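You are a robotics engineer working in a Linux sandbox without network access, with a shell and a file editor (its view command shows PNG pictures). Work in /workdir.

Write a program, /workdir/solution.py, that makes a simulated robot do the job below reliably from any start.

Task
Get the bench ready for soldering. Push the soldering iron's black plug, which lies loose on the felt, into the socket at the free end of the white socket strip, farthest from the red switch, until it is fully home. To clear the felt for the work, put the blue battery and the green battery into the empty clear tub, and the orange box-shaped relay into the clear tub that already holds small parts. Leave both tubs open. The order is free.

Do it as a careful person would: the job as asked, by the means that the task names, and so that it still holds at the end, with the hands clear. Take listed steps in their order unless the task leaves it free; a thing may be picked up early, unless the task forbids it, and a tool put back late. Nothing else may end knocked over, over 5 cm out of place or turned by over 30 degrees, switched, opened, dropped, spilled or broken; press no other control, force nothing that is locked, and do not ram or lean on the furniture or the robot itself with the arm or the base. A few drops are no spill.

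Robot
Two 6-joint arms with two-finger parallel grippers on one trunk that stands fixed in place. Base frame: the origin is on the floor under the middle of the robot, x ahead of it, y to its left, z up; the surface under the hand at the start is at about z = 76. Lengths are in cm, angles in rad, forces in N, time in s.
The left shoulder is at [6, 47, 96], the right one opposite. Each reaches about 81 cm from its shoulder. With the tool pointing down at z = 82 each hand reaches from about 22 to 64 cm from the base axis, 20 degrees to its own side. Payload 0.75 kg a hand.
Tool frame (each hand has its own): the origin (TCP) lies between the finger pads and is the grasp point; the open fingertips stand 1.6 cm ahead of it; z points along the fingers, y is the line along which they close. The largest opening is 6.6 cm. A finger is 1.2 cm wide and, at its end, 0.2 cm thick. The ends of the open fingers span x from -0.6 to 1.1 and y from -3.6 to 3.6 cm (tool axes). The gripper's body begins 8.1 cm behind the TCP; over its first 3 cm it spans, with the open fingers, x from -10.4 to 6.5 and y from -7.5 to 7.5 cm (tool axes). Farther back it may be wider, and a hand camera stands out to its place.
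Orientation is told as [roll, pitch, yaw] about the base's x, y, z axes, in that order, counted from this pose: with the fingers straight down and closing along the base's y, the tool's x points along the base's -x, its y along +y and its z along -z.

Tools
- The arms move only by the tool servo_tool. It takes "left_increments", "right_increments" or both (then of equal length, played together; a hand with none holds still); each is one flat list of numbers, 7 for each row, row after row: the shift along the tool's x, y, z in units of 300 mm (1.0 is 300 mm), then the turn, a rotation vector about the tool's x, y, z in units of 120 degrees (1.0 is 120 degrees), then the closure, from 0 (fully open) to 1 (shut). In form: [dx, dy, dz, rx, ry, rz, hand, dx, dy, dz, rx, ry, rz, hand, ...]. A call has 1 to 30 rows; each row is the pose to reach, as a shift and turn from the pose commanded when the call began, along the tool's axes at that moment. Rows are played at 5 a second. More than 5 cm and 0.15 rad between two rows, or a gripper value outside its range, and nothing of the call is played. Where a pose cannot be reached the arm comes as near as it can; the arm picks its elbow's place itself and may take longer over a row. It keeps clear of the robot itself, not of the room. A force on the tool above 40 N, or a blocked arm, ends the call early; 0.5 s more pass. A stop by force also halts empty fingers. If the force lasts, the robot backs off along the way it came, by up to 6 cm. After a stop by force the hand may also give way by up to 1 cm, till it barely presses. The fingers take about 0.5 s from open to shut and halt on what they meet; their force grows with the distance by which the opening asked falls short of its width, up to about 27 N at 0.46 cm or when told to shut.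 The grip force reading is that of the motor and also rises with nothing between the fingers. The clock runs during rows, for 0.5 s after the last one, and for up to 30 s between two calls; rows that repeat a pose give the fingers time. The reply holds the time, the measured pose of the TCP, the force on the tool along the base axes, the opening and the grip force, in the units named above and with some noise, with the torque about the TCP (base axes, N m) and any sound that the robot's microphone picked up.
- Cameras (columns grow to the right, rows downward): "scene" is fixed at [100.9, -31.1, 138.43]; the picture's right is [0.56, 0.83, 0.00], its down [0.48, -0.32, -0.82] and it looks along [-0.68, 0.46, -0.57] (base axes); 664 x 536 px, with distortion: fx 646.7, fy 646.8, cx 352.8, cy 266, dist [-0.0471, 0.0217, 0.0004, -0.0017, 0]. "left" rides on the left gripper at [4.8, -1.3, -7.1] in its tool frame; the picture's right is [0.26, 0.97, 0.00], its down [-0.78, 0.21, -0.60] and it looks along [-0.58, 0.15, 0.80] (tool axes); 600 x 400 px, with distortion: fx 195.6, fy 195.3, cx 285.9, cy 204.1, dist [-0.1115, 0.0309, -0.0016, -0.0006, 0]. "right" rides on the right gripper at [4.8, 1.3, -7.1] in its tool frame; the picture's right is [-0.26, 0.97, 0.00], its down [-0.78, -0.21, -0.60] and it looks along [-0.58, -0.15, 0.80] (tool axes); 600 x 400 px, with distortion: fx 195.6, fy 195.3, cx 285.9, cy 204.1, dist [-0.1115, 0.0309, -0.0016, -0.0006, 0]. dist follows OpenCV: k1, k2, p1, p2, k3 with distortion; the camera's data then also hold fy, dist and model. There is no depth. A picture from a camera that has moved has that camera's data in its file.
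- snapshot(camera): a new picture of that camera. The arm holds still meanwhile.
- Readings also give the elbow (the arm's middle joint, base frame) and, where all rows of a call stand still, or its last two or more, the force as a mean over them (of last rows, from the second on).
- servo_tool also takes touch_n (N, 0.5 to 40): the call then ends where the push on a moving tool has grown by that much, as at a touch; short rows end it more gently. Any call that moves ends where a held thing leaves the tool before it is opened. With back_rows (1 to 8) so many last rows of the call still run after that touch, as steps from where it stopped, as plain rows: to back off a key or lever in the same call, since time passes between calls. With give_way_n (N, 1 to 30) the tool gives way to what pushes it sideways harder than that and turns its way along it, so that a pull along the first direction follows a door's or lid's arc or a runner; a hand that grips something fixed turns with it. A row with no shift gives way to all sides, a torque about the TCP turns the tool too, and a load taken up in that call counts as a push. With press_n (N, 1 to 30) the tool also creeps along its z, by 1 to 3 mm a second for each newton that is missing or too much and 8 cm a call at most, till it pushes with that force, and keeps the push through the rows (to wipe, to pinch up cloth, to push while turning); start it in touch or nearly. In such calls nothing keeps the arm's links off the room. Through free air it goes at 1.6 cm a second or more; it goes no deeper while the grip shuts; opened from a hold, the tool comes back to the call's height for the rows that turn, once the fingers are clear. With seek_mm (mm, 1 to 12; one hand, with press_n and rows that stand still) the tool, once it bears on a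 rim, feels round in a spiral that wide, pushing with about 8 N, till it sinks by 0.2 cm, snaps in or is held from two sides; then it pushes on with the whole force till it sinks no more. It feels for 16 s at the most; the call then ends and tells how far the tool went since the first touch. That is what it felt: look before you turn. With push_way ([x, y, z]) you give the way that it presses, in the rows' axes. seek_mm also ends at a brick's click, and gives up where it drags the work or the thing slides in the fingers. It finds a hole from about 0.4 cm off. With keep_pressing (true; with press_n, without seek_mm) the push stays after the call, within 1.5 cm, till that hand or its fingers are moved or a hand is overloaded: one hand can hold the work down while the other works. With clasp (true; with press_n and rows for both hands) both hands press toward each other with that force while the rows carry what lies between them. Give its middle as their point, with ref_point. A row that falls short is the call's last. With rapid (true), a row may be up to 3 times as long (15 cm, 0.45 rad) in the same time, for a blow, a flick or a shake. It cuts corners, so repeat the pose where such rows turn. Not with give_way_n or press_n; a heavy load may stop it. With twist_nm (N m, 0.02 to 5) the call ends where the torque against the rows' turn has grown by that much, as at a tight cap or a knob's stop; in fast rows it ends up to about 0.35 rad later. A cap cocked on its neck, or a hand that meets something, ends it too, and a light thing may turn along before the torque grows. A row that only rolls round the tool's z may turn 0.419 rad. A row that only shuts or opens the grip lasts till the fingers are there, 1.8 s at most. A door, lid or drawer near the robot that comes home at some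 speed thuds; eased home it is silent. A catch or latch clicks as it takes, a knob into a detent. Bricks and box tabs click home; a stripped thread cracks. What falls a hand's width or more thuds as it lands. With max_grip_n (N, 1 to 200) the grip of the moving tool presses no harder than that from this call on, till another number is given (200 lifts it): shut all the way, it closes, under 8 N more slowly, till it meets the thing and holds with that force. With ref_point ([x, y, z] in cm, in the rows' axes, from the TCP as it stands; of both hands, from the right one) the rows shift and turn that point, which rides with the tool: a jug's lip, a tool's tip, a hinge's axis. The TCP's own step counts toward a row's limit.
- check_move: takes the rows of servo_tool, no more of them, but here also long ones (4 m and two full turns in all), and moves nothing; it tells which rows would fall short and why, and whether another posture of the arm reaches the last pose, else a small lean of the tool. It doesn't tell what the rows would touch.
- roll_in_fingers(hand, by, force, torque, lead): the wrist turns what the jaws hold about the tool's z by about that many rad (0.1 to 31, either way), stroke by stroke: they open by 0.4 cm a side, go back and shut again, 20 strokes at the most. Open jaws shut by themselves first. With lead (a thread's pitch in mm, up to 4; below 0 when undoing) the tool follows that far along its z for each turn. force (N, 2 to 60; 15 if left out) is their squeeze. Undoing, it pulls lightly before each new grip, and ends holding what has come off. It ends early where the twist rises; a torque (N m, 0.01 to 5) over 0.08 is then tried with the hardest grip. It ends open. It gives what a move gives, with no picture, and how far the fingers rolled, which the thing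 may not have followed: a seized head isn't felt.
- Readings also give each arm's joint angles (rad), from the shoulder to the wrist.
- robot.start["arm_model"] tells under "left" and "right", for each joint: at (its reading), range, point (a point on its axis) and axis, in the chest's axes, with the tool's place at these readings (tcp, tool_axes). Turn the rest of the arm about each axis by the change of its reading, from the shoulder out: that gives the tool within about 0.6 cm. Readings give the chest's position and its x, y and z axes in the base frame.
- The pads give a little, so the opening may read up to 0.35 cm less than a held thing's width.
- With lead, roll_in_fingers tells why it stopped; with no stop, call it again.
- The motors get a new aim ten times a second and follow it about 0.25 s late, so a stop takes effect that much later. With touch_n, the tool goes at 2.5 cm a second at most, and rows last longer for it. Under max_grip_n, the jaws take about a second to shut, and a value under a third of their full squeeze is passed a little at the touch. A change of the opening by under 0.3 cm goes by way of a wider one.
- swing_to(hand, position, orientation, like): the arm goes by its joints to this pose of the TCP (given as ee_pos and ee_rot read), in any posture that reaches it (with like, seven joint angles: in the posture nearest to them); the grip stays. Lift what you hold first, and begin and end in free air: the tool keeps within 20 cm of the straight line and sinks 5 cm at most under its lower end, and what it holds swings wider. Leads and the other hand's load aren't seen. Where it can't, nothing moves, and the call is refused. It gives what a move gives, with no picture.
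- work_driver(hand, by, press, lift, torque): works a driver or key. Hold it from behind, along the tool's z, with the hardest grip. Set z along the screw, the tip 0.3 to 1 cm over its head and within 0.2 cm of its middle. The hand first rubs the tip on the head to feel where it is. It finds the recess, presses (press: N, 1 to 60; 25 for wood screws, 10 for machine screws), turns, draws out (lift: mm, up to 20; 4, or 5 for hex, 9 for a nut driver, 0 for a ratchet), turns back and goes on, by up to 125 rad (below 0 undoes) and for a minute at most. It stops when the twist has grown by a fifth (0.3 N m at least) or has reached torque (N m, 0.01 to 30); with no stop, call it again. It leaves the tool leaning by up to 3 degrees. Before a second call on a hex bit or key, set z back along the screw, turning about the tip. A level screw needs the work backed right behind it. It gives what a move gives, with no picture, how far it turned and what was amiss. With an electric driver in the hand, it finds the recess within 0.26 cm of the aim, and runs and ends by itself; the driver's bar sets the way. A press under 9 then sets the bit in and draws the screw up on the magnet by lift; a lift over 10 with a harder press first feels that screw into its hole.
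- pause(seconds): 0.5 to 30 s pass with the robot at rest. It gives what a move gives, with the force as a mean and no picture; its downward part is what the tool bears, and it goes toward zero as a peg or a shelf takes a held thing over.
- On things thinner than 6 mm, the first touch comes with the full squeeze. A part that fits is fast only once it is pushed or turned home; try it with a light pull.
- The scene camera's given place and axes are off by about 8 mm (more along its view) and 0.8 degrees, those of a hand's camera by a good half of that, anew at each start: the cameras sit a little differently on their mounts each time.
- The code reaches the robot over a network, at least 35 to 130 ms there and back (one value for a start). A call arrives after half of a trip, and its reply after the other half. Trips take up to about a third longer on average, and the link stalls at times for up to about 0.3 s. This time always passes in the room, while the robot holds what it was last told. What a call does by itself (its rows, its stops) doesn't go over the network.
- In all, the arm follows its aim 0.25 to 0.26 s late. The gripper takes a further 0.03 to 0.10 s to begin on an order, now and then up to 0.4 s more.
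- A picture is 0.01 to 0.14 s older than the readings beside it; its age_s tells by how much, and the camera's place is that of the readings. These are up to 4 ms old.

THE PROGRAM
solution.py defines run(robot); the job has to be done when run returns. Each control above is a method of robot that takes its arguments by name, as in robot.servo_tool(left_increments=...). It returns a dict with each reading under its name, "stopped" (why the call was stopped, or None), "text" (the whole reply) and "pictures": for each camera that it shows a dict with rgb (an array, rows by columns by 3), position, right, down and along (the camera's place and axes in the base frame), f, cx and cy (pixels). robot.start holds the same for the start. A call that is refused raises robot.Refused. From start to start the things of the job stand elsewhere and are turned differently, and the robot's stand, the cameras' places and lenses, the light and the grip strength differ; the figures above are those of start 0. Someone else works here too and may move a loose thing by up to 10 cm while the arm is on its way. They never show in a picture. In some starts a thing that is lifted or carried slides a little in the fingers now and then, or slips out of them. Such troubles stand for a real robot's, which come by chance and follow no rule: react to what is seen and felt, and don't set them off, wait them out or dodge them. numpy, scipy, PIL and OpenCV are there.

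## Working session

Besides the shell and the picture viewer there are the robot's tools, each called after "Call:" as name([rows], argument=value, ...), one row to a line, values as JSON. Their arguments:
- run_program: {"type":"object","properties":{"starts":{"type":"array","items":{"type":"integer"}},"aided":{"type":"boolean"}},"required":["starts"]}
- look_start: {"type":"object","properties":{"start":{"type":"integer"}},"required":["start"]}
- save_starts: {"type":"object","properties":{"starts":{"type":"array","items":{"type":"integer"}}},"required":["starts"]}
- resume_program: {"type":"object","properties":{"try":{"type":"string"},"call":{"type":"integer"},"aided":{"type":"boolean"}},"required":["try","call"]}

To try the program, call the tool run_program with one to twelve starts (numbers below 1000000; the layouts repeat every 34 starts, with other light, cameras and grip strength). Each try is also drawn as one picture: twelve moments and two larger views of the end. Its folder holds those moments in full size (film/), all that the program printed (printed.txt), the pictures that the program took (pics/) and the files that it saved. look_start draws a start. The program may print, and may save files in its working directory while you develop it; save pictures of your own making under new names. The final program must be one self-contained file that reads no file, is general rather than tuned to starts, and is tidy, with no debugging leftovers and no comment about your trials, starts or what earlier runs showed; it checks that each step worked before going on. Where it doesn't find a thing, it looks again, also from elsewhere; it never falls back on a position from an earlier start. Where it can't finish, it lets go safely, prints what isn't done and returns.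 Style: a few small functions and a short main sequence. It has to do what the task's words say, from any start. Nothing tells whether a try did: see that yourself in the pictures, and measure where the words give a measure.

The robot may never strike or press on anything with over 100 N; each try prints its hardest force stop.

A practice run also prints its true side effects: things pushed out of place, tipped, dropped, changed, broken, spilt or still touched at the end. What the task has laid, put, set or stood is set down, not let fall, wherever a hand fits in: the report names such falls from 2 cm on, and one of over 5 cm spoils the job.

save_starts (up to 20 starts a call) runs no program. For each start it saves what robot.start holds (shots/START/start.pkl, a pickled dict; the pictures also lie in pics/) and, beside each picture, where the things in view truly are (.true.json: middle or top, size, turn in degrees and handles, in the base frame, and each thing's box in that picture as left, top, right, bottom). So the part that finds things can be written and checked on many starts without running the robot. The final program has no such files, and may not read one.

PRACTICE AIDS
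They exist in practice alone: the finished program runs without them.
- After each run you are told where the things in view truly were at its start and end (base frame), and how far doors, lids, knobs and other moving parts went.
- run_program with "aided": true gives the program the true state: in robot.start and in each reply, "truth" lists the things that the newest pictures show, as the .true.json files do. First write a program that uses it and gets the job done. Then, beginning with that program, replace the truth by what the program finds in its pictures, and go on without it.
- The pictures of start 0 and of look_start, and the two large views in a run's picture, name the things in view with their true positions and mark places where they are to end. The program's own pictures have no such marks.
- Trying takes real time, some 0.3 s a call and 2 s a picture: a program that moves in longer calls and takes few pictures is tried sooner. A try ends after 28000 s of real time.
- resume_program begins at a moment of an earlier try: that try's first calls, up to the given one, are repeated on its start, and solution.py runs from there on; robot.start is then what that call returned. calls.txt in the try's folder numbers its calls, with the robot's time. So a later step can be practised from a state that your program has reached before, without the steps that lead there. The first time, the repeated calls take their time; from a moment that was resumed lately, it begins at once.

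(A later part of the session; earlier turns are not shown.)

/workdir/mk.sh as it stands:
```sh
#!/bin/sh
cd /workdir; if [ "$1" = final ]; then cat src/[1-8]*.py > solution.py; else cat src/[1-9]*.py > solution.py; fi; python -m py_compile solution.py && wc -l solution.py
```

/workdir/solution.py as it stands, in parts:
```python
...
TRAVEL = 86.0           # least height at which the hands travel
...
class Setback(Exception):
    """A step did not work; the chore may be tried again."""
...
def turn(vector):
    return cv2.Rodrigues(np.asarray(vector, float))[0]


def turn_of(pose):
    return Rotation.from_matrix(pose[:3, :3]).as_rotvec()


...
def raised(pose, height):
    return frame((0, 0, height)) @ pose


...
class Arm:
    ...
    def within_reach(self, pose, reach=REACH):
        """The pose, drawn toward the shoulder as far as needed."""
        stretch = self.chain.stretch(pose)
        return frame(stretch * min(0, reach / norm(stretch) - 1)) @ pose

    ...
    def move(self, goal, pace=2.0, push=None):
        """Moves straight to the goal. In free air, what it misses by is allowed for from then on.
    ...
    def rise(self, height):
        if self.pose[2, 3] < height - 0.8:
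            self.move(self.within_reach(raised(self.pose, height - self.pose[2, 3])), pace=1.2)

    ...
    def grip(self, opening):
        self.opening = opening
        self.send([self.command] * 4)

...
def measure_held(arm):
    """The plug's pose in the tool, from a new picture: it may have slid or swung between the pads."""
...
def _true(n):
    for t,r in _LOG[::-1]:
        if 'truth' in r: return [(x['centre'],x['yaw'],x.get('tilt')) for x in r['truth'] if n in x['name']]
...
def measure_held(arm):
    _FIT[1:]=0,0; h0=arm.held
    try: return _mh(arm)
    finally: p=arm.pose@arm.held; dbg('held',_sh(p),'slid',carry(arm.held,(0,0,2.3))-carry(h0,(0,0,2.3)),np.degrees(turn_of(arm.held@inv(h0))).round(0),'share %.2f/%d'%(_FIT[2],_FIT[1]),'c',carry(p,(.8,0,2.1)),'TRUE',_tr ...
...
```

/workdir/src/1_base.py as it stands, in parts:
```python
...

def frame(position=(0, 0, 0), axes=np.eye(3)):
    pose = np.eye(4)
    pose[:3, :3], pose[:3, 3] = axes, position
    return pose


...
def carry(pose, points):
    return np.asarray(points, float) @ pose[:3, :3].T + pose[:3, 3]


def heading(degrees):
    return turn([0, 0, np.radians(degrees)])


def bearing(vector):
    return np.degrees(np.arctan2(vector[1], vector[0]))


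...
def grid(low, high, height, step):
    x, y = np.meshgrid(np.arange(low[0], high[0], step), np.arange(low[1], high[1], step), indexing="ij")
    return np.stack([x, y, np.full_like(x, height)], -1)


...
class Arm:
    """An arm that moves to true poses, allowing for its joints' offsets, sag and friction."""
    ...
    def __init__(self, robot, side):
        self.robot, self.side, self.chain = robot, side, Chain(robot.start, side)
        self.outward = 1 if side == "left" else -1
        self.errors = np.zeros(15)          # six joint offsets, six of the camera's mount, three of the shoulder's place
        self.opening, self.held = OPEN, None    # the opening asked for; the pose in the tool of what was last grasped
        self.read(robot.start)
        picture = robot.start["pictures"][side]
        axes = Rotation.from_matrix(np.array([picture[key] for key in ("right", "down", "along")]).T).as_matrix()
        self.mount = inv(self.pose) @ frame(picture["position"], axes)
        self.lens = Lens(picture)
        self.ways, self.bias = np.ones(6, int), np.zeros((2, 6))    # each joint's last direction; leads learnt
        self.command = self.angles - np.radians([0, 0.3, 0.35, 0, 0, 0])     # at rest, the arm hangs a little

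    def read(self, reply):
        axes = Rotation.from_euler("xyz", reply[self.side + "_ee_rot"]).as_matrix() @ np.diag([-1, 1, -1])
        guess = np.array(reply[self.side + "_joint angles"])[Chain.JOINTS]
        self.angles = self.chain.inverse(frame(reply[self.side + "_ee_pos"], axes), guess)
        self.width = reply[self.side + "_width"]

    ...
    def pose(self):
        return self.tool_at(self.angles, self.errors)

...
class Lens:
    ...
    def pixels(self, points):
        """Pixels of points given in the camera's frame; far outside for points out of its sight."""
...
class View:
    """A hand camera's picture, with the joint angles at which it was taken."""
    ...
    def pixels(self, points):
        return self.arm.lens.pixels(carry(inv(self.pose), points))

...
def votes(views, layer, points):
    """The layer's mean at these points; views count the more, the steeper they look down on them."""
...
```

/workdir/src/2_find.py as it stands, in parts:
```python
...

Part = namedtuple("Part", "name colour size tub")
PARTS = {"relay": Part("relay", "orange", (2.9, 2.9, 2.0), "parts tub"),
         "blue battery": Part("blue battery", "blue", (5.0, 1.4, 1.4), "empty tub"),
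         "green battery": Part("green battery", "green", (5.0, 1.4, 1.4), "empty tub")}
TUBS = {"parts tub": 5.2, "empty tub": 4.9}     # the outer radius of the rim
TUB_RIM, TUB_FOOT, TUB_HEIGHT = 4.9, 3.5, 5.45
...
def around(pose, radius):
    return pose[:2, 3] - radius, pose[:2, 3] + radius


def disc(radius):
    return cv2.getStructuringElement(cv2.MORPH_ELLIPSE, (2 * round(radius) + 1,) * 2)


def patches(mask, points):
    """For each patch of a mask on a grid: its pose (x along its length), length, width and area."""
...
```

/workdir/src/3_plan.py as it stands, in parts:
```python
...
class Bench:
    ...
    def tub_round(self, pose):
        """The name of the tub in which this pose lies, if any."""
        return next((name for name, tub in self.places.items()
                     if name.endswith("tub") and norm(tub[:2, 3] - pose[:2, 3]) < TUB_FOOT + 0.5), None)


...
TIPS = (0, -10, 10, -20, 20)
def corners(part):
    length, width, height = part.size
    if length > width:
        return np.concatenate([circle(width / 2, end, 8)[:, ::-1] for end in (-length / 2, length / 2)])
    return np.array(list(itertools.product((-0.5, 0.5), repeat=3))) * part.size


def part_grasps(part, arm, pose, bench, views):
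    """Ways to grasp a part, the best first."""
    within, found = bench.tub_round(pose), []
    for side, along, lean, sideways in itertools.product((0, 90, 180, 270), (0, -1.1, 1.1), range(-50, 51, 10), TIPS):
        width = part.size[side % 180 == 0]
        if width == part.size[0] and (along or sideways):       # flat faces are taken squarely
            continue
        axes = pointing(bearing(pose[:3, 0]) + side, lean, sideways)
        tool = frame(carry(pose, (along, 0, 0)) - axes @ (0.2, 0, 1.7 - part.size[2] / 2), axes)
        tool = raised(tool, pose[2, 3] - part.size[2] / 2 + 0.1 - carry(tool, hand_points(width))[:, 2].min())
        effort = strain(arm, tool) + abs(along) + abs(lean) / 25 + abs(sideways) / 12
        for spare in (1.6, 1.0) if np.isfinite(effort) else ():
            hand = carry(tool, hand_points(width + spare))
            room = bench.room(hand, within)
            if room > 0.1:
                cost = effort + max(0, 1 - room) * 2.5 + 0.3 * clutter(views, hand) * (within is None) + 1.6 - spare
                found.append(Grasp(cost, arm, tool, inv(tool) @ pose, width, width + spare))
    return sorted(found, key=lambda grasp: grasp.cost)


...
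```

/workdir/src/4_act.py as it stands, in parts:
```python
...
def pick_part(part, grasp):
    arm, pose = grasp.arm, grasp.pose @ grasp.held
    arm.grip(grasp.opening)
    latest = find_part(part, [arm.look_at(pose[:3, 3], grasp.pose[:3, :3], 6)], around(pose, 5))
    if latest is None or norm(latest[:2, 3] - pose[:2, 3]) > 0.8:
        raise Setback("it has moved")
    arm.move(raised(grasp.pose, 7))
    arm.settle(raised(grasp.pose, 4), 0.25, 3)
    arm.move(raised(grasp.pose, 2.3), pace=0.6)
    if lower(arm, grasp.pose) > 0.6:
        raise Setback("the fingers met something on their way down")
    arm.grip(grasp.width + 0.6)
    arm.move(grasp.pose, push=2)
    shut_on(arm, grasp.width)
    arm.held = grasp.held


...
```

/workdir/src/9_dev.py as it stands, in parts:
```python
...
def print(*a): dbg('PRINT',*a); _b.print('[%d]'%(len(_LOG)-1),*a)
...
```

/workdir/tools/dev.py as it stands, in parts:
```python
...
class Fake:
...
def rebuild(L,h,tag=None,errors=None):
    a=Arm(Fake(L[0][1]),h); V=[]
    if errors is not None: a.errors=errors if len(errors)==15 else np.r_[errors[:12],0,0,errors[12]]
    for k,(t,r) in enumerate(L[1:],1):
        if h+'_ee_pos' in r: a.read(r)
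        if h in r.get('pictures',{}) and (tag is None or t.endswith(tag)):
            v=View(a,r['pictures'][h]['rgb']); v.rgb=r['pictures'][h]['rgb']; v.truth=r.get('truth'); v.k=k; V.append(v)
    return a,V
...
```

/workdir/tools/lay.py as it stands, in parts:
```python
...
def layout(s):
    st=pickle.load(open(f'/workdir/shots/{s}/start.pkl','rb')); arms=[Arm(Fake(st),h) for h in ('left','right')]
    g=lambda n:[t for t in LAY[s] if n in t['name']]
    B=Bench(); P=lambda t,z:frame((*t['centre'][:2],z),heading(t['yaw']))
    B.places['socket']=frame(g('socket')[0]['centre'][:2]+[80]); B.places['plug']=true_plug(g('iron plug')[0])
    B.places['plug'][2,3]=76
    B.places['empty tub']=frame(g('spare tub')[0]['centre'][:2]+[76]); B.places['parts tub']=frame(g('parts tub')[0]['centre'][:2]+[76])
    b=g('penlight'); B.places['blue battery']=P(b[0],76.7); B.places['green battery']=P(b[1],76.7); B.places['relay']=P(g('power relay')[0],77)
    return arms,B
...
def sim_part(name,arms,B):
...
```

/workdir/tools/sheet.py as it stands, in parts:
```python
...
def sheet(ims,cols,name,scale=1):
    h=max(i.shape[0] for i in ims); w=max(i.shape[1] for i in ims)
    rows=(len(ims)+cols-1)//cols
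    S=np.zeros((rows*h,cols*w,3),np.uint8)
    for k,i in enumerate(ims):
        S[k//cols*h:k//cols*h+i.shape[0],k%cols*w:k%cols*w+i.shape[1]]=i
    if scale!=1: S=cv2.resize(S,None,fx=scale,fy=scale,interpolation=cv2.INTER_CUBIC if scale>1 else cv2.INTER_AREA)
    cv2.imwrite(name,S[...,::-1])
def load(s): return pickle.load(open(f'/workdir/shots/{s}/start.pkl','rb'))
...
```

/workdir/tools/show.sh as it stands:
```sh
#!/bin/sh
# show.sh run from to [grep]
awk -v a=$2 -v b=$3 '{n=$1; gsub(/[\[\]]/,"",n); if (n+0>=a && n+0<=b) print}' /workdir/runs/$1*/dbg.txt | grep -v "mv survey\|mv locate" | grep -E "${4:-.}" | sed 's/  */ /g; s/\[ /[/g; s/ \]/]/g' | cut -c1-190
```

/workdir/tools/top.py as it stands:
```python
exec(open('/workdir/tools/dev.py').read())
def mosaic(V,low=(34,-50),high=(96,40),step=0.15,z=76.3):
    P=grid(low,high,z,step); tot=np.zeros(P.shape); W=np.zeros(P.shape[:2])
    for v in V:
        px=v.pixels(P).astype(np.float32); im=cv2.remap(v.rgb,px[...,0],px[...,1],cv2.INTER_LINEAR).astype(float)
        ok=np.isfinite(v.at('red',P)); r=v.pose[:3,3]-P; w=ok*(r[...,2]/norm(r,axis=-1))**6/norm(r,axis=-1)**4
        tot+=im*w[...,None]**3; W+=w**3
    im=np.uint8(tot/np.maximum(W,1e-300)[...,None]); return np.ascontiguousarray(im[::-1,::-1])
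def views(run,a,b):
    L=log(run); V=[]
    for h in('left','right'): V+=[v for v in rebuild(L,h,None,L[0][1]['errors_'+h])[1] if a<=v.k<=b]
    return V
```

View /workdir/view/a.png

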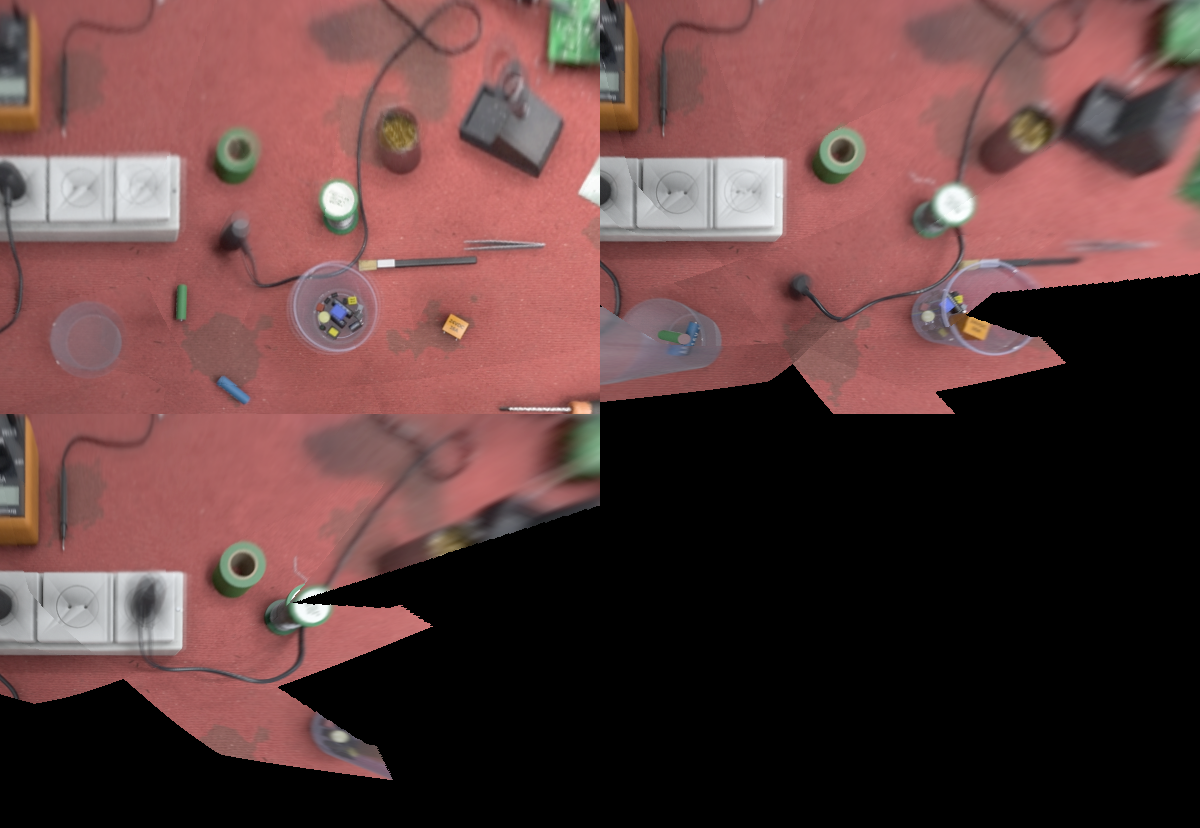

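```bash
cd /workdir && python - <<'E'
exec(open('/workdir/tools/top.py').read())
ims=[]
for s in range(34):
    st=pickle.load(open(f'shots/{s}/start.pkl','rb')); P=grid((38,-32),(86,28),76.3,0.3); tot=np.zeros(P.shape); W=np.zeros(P.shape[:2])
    for c in('scene','left','right'):
        p=st['pictures'][c]; ln=Lens(p); pose=frame(p['position'],np.array([p[k] for k in('right','down','along')]).T)
        px=ln.pixels(carry(inv(pose),P)).astype(np.float32); im=cv2.remap(p['rgb'],px[...,0],px[...,1],cv2.INTER_LINEAR).astype(float)
        ok=(px[...,0]>0)&(px[...,1]>0)&(px[...,0]<p['rgb'].shape[1]-1)&(px[...,1]<p['rgb'].shape[0]-1)
        w=ok*(1e3 if c=='scene' else (im.max(-1)>0)*(cv2.blur(im[...,0],(9,9))/255)**4); tot+=im*w[...,None]; W+=w
    im=np.ascontiguousarray(np.uint8(tot/np.maximum(W,1e-30)[...,None])[::-1,::-1]); cv2.putText(im,str(s),(2,14),0,.5,(255,255,0),2); ims.append(im)
sheet(ims,7,'/workdir/view/a.png',1)
E
```

```text
(no output)
```

View /workdir/view/a.png

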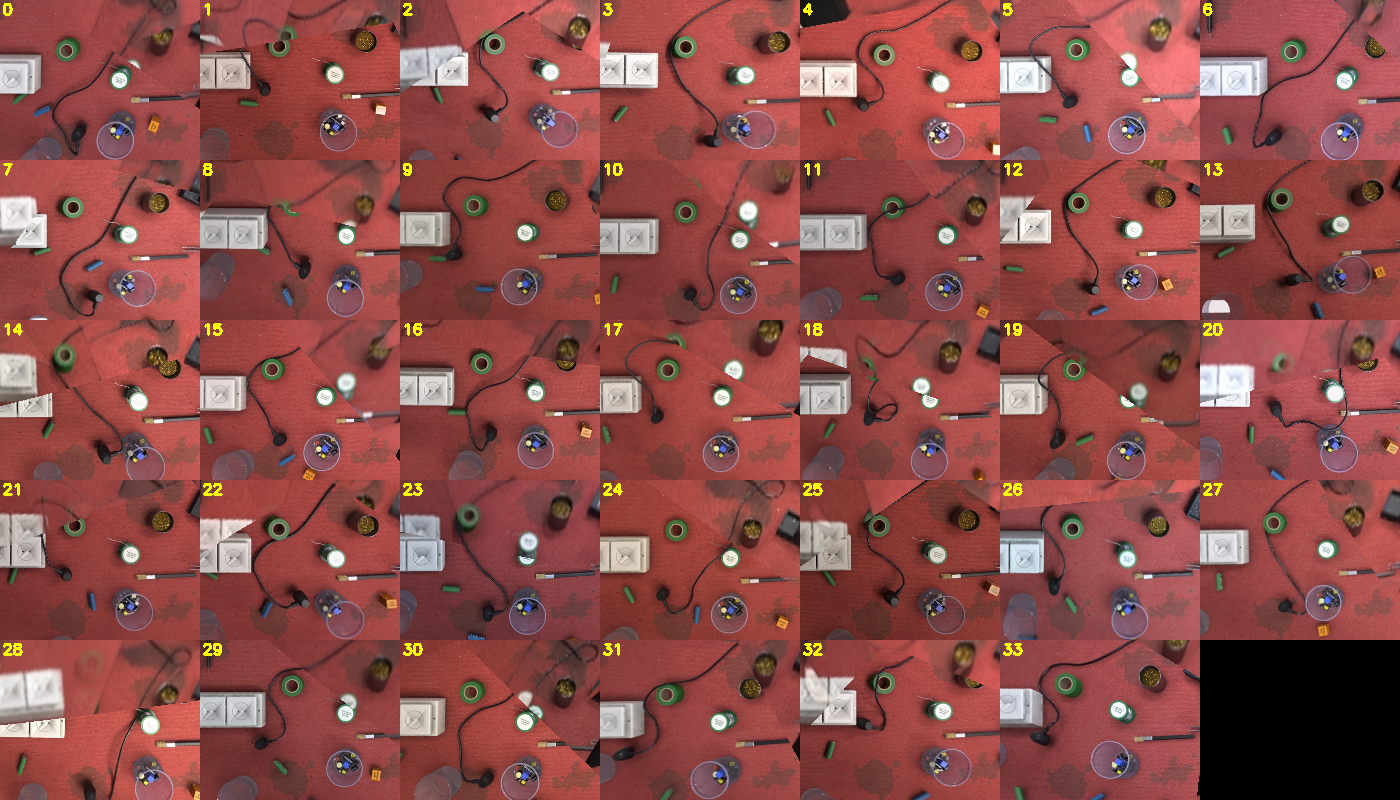

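```bash
cd /workdir; for d in runs/01[4-9]*; do echo -n "$(basename $d): "; grep -E "mv put_in_tub/set_down " $d/dbg.txt | awk '{print $NF}' | uniq | tr '\n' ' '; echo; done | grep ': .'; python - <<'E'
import pickle
L=pickle.load(open('/workdir/runs/019_start122/log.pkl','rb'))
for i in (61,76,77,78,79,80,82,89):
    print(i,L[i][0],L[i][1].get('right_width'),L[i][1].get('right_grip_force'),[x for x in L[i][1].get('truth',[]) if 'power' in x['name']])
E
```

```text
014_start70: 2.81 1.27 
014_start71: 2.77 1.26 
014_start73: 2.38 1.24 
014_start74: 2.38 1.33 1.26 
017_start69: 2.76 1.26 
017_start72: 2.38 1.26 
017_start75: 2.81 1.25 
017_start76: 2.81 1.29 1.28 
019_start102: 2.79 1.26 
019_start109: 2.78 1.25 
019_start110: 2.81 1.28 1.33 
019_start122: 2.39 1.26 
019_start123: 2.4 1.24 
019_start124: 2.79 1.26 
61 snapshot locate None None [{'name': 'orange power relay', 'centre': [47.1, -28.2, 77.0], 'size': [2.9, 2.9, 2.0], 'yaw': -119.0, 'tilt': 0, 'foot_top_z': [76.0, 78.0]}]
76 servo_tool pick_part/grip 3.51 0.1 [{'name': 'orange power relay', 'centre': [47.1, -28.2, 77.0], 'size': [2.9, 2.9, 2.0], 'yaw': -119.0, 'tilt': 0, 'foot_top_z': [76.0, 78.0]}]
77 servo_tool pick_part 3.49 0.1 [{'name': 'orange power relay', 'centre': [47.1, -28.2, 77.0], 'size': [2.9, 2.9, 2.0], 'yaw': -119.0, 'tilt': 0, 'foot_top_z': [76.0, 78.0]}]
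78 servo_tool pick_part/grip 2.39 32.9 [{'name': 'orange power relay', 'centre': [47.3, -28.2, 77.0], 'size': [2.9, 2.9, 2.0], 'yaw': -117.0, 'tilt': 1, 'foot_top_z': [76.0, 78.0]}]
79 servo_tool put_in_tub 2.39 33.1 [{'name': 'orange power relay', 'centre': [47.2, -28.1, 85.2], 'size': [2.9, 2.9, 2.0], 'yaw': -116.0, 'tilt': 1, 'foot_top_z': [84.2, 86.2]}]
80 servo_tool put_in_tub 2.39 32.8 [{'name': 'orange power relay', 'centre': [48.1, -11.3, 86.9], 'size': [2.9, 2.9, 2.0], 'yaw': -140.0, 'tilt': 0, 'foot_top_z': [85.9, 87.9]}]
82 servo_tool put_in_tub/set_down 2.39 33.1 [{'name': 'orange power relay', 'centre': [48.7, -10.9, 85.5], 'size': [2.9, 2.9, 2.0], 'yaw': -140.0, 'tilt': 0, 'foot_top_z': [84.5, 86.5]}]
89 servo_tool put_in_tub/set_down/lower 2.39 32.6 [{'name': 'orange power relay', 'centre': [49.0, -10.7, 79.9], 'size': [2.9, 2.9, 2.0], 'yaw': -140.0, 'tilt': 0, 'foot_top_z': [78.9, 80.9]}]
```

```bash
cd /workdir && python - <<'E'
exec(open('/workdir/tools/top.py').read())
V=views('019_start122',58,125)
print([v.k for v in V])
ims=[v.rgb[40:300,150:450] for v in V if v.k in(64,81,95,97,99,120)]
sheet(ims,3,'/workdir/view/a.png',1.4)
E
```

```text
[59, 61, 64, 81, 95, 97, 99, 101, 103, 105, 107, 109, 111, 113, 115, 117, 120, 122, 124]
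```

View /workdir/view/a.png

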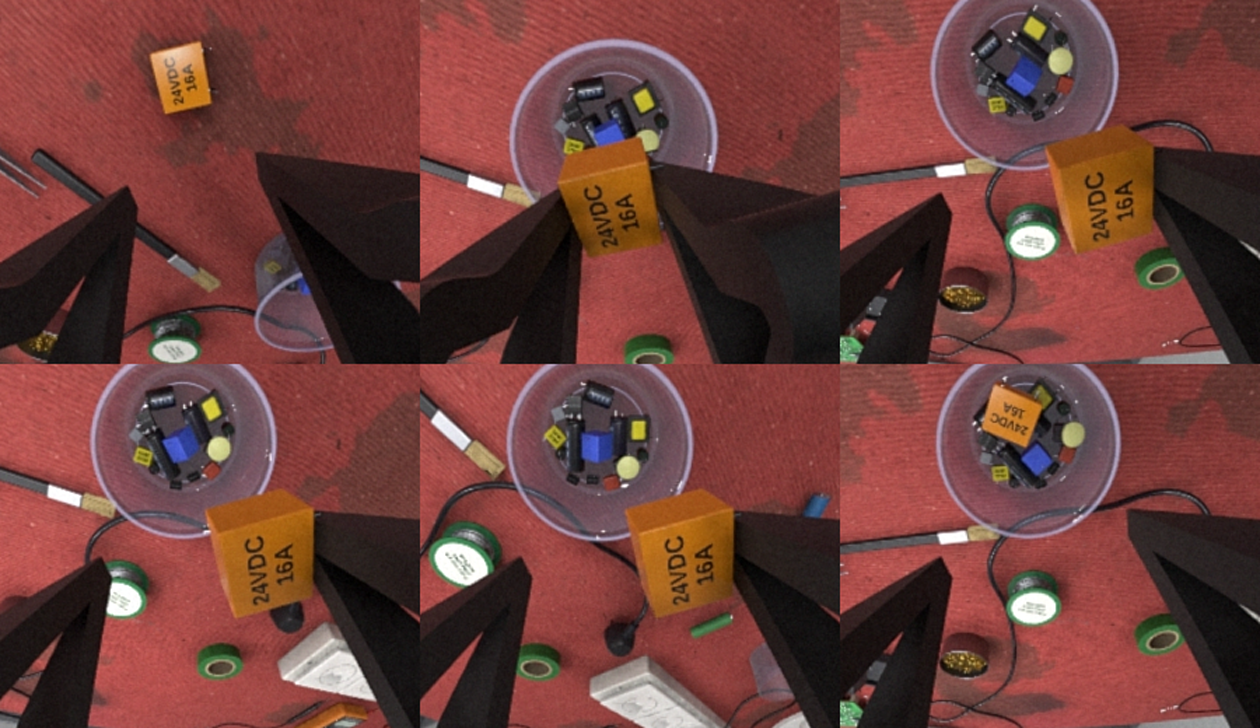

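```bash
cd /workdir; cat > /tmp/r.py <<'E'
exec(open('/workdir/tools/top.py').read())
import glob
S=[]
for d in sorted(glob.glob('/workdir/runs/01[2479]*')):
    run=os.path.basename(d)
    try: L=log(run)
    except Exception: continue
    if run.startswith('012'): err=pickle.load(open('/workdir/view/err_012_%s.pkl'%run[9:],'rb'))[1]
    elif 'errors_right' in L[0][1]: err=L[0][1]['errors_right']
    else: continue
    a,V=rebuild(L,'right',None,err); T=[x for t,r in L[:70] for x in r.get('truth',[]) if 'power' in x['name']]
    if not T: continue
    t=T[0]; c=np.array(t['centre'])
    near=[v for v in V if v.k<80 and ('locate' in L[v.k][0] and 'survey' not in L[v.k][0] or 'pick' in L[v.k][0]) and norm(v.pixels(c[None])[0]-(290,150))<90 and norm(v.pose[:3,3]-c)<26 and v.truth and any('power' in x['name'] and abs(x['centre'][2]-77)<.2 for x in v.truth)]
    S.append((run,t,[(v.angles,v.rgb,L[v.k][0]) for v in near],L[0][1],err))
    print(run,len(near),[L[v.k][0][9:] for v in near])
pickle.dump(S,open('/workdir/view/relays.pkl','wb'))
E
python /tmp/r.py | tail -16
```

```text
012_start78 2 ['locate', 'locate']
012_start79 2 ['locate', 'locate']
014_start70 3 ['locate', 'locate', 'pick_part']
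014_start71 3 ['locate', 'locate', 'pick_part']
014_start73 3 ['locate', 'locate', 'pick_part']
014_start74 3 ['locate', 'locate', 'pick_part']
017_start69 3 ['locate', 'locate', 'pick_part']
017_start72 3 ['locate', 'locate', 'pick_part']
017_start75 3 ['locate', 'locate', 'pick_part']
017_start76 3 ['locate', 'locate', 'pick_part']
019_start102 4 ['locate', 'locate', 'locate', 'pick_part']
019_start109 4 ['locate', 'locate', 'locate', 'pick_part']
019_start110 4 ['locate', 'locate', 'locate', 'pick_part']
019_start122 4 ['locate', 'locate', 'locate', 'pick_part']
019_start123 4 ['locate', 'locate', 'locate', 'pick_part']
019_start124 4 ['locate', 'locate', 'locate', 'pick_part']
```

```bash
cd /workdir && cat > /tmp/r2.py <<'E'
exec(open('/workdir/tools/top.py').read())
S=pickle.load(open('/workdir/view/relays.pkl','rb'))
PARTS['relay']=P=Part('relay','orange',(2.9,2.5,2.0),'parts tub')
ims=[]
for run,t,vs,st,err in S:
    a=Arm(Fake(st),'right'); a.errors=err; V=[]
    for ang,rgb,tag in vs:
        a.angles=ang; v=View(a,rgb); v.rgb=rgb; v.tag=tag; V.append(v)
    c=frame(t['centre']); out=run[-7:]
    for name,W in(('loc',[v for v in V if 'locate' in v.tag]),('pick',[v for v in V if 'pick' in v.tag])):
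        if not W: continue
        for z,st_ in((77,.12),(78,.06)):
            pts=grid(*around(c,4),z,st_); mask=np.uint8(votes(W,'orange',pts)>(.55 if z==77 else .8)); mask=cv2.morphologyEx(cv2.morphologyEx(mask,cv2.MORPH_CLOSE,disc(1)),cv2.MORPH_OPEN,disc(3))
            r=max(patches(mask,pts),key=lambda q:q[3],default=None)
            out+=' | %s z%d '%(name,z)+('%.2f %.2f d%4.0f'%(r[1],r[2],(bearing(r[0][:3,0])-t['yaw']+90)%180-90) if r else 'none')
    print(out)
    W=V[0]; pts=carry(frame(t['centre'][:2]+[0],heading(t['yaw'])),grid((-2.5,-2.5),(2.5,2.5),78,.04)); px=W.pixels(pts).astype(np.float32); ims.append(cv2.remap(W.rgb,px[...,0],px[...,1],cv2.INTER_LINEAR))
sheet(ims,9,'/workdir/view/a.png',1)
E
python /tmp/r2.py
```

```text
start68 | loc z77 3.35 2.94 d  -1 | loc z78 3.08 2.74 d   0
start69 | loc z77 3.22 3.00 d  -0 | loc z78 3.05 2.73 d   0
start70 | loc z77 3.20 2.89 d   0 | loc z78 3.02 2.70 d   1
start71 | loc z77 3.26 2.85 d  -0 | loc z78 3.01 2.66 d  -0
start72 | loc z77 3.42 2.83 d   1 | loc z78 3.18 2.68 d  -1
start73 | loc z77 3.24 2.86 d  -1 | loc z78 3.04 2.65 d  -1
start74 | loc z77 3.36 2.76 d   1 | loc z78 3.12 2.64 d   1
start75 | loc z77 3.24 2.88 d   1 | loc z78 3.01 2.66 d  -1
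start76 | loc z77 3.17 2.84 d  -3 | loc z78 2.98 2.62 d  -1
start77 | loc z77 3.28 2.74 d  -2 | loc z78 3.04 2.56 d  -2
start78 | loc z77 3.24 2.88 d   1 | loc z78 3.07 2.68 d  -1
start79 | loc z77 3.13 2.86 d   2 | loc z78 2.99 2.58 d  -0
start70 | loc z77 3.24 2.88 d  -4 | loc z78 3.03 2.70 d   0 | pick z77 3.29 2.91 d   0 | pick z78 3.00 2.65 d  -0
start71 | loc z77 3.22 2.87 d  -0 | loc z78 2.97 2.67 d  -1 | pick z77 3.25 2.88 d  -1 | pick z78 3.01 2.62 d   0
start73 | loc z77 3.24 2.81 d  -1 | loc z78 3.01 2.60 d  -1 | pick z77 3.25 2.87 d  -2 | pick z78 2.96 2.58 d  -1
start74 | loc z77 3.24 2.76 d   1 | loc z78 3.06 2.70 d   1 | pick z77 3.36 2.88 d   1 | pick z78 3.13 2.67 d  -1
start69 | loc z77 3.33 2.95 d   1 | loc z78 3.10 2.74 d   0 | pick z77 3.28 2.92 d  -0 | pick z78 2.99 2.65 d  -0
start72 | loc z77 3.47 2.85 d  -1 | loc z78 3.23 2.72 d   1 | pick z77 3.36 2.91 d  -0 | pick z78 3.11 2.66 d  -1
start75 | loc z77 3.29 2.90 d  -0 | loc z78 3.05 2.64 d   1 | pick z77 3.33 2.93 d  -0 | pick z78 3.05 2.68 d   1
start76 | loc z77 3.22 2.85 d   1 | loc z78 3.00 2.65 d  -2 | pick z77 3.26 2.92 d  -3 | pick z78 3.01 2.62 d  -0
tart102 | loc z77 3.32 2.89 d   0 | loc z78 3.07 2.68 d   0 | pick z77 3.32 2.93 d  -1 | pick z78 3.05 2.69 d  -1
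tart109 | loc z77 3.26 2.96 d   1 | loc z78 3.04 2.70 d  -0 | pick z77 3.30 2.92 d  -0 | pick z78 3.04 2.69 d  -1
tart110 | loc z77 3.23 2.89 d   0 | loc z78 3.02 2.64 d   0 | pick z77 3.29 2.88 d  -1 | pick z78 3.02 2.65 d  -1
tart122 | loc z77 3.29 2.96 d  -1 | loc z78 3.09 2.71 d  -0 | pick z77 3.37 2.91 d   0 | pick z78 3.07 2.69 d  -1
tart123 | loc z77 3.36 2.92 d  -0 | loc z78 3.11 2.71 d   0 | pick z77 3.36 2.88 d  -0 | pick z78 3.08 2.62 d   0
tart124 | loc z77 3.22 2.81 d  -1 | loc z78 2.92 2.61 d  -1 | pick z77 3.24 2.89 d  -1 | pick z78 2.94 2.62 d  -1
```

View /workdir/view/a.png

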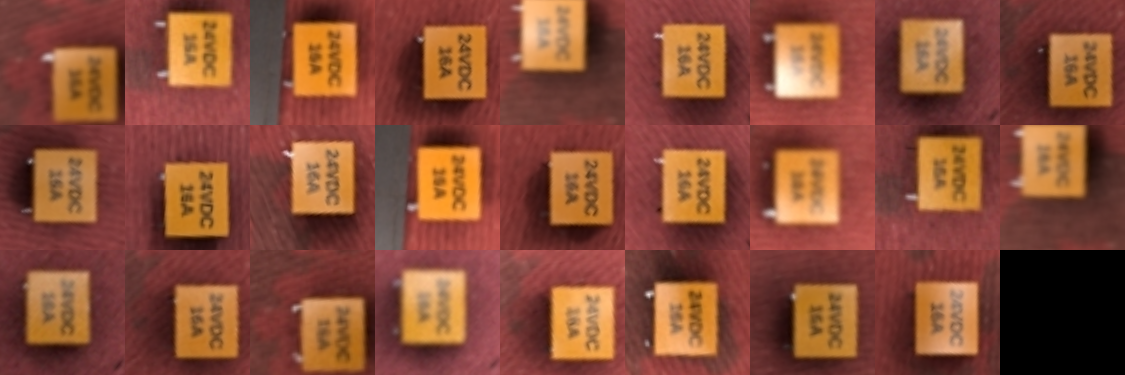

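```bash
cd /workdir && python - <<'E'
def sub(p,a,b):
    s=open(p).read(); assert s.count(a)==1,(p,a,s.count(a)); open(p,'w').write(s.replace(a,b))
sub('src/2_find.py','''Part = namedtuple("Part", "name colour size tub")
PARTS = {"relay": Part("relay", "orange", (2.9, 2.9, 2.0), "parts tub"),
         "blue battery": Part("blue battery", "blue", (5.0, 1.4, 1.4), "empty tub"),
         "green battery": Part("green battery", "green", (5.0, 1.4, 1.4), "empty tub")}
''','''Part = namedtuple("Part", "name colour size round tub")
PARTS = {"relay": Part("relay", "orange", (2.9, 2.55, 2.0), False, "parts tub"),
         "blue battery": Part("blue battery", "blue", (5.0, 1.4, 1.4), True, "empty tub"),
         "green battery": Part("green battery", "green", (5.0, 1.4, 1.4), True, "empty tub")}
''')
sub('src/3_plan.py','''    length, width, height = part.size
    if length > width:
''','''    length, width, _ = part.size
    if part.round:
''')
sub('src/3_plan.py','''    """Ways to grasp a part, the best first."""
    within, found = bench.tub_round(pose), []
    for side, along, lean, sideways in itertools.product((0, 90, 180, 270), (0, -1.1, 1.1), range(-50, 51, 10), TIPS):
''','''    """Ways to grasp a part, the best first. The relay is taken end to end, as the pins on its side can catch a finger."""
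    within, found = bench.tub_round(pose), []
    sides = (0, 90, 180, 270) if part.round else (90, 270)
    for side, along, lean, sideways in itertools.product(sides, (0, -1.1, 1.1), range(-50, 51, 10), TIPS):
''')
sub('src/4_act.py','''    if latest is None or norm(latest[:2, 3] - pose[:2, 3]) > 0.8:
''','''    if latest is None or norm(latest[:2, 3] - pose[:2, 3]) > 0.8 or abs(latest[:3, 0] @ pose[:3, 1]) > 0.25:
''')
E
cat > /tmp/a.py <<'E'
exec(open('/workdir/tools/lay.py').read())
for s in range(34):
    arms,B=layout(s); o,c=sim_part('relay',arms,B)
    if c>0.1: print(s,B.places['relay'][:2,3],o)
E
time python /tmp/a.py; tools/show.sh 017_start72 20 80 "find_part relay|cal"
```

```text
27 [39.6 -9. ]  [r c2.7 w2.9 o3.9 lean-20 side  0] drop lean-20 side  0
[47] cal left [-0.05 0.2 -0.09 2.24 0.93 -3.33] [0.3 0.65 0.82] [-0.19 -0.27 0.02] [-0.01 -0.02 0.18]
[47] cal right [-0.14 0.13 0.46 -1.5 3.21 -0.01] [0.5 -0.09 -0.09] [-0.44 0.08 -0.07] [0.01 0.02 0.04]
[47] find_part relay [43.28 -28.36 77.] y0.0 t0.0 TRUE [([44.3, -27.9, 77.0], -4.0, 0)]
[55] find_part relay [43.29 -28.19 77.] y175.9 t0.0 TRUE [([44.3, -27.9, 77.0], -4.0, 0)]
[58] find_part relay [43.28 -28.27 77.] y176.6 t0.0 TRUE [([44.3, -27.9, 77.0], -4.0, 0)]
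real	0m8.913s
user	0m8.812s
sys	0m0.190s
```

```bash
cd /workdir; cat > exp/drop.py <<'E'

_ONLY=["plug"]; _ins=insert; _DROPS=[3]; _rng=np.random.default_rng()
def insert(arm,seat):
    if _DROPS[0]==0: return _ins(arm,seat)
    _DROPS[0]-=1
    goal=raised(seat,2)@inv(measure_held(arm)); f=_rng.choice([0,.3,.6,.8,1.])
    arm.rise(TRAVEL); a=arm.pose; over=arm.within_reach(raised(goal,max(0,TRAVEL-goal[2,3])))
    arm.move(frame(a[:3,3]+f*(over-a)[:3,3],turn(f*turn_of(over@inv(a)))@a[:3,:3]),pace=2.5)
    arm.grip(4.4); arm.grip(0); arm.grip(0); print('DROP at',f,'from',arm.pose[:3,3],'TRUE',_true('iron plug'))
    raise Setback('dropped')
_see2=see_to
def see_to(w,name,steps): return _see2(w,name,steps+4)
E
./mk.sh; cat exp/drop.py >> solution.py; python -m py_compile solution.py
```

```text
1405 solution.py
```

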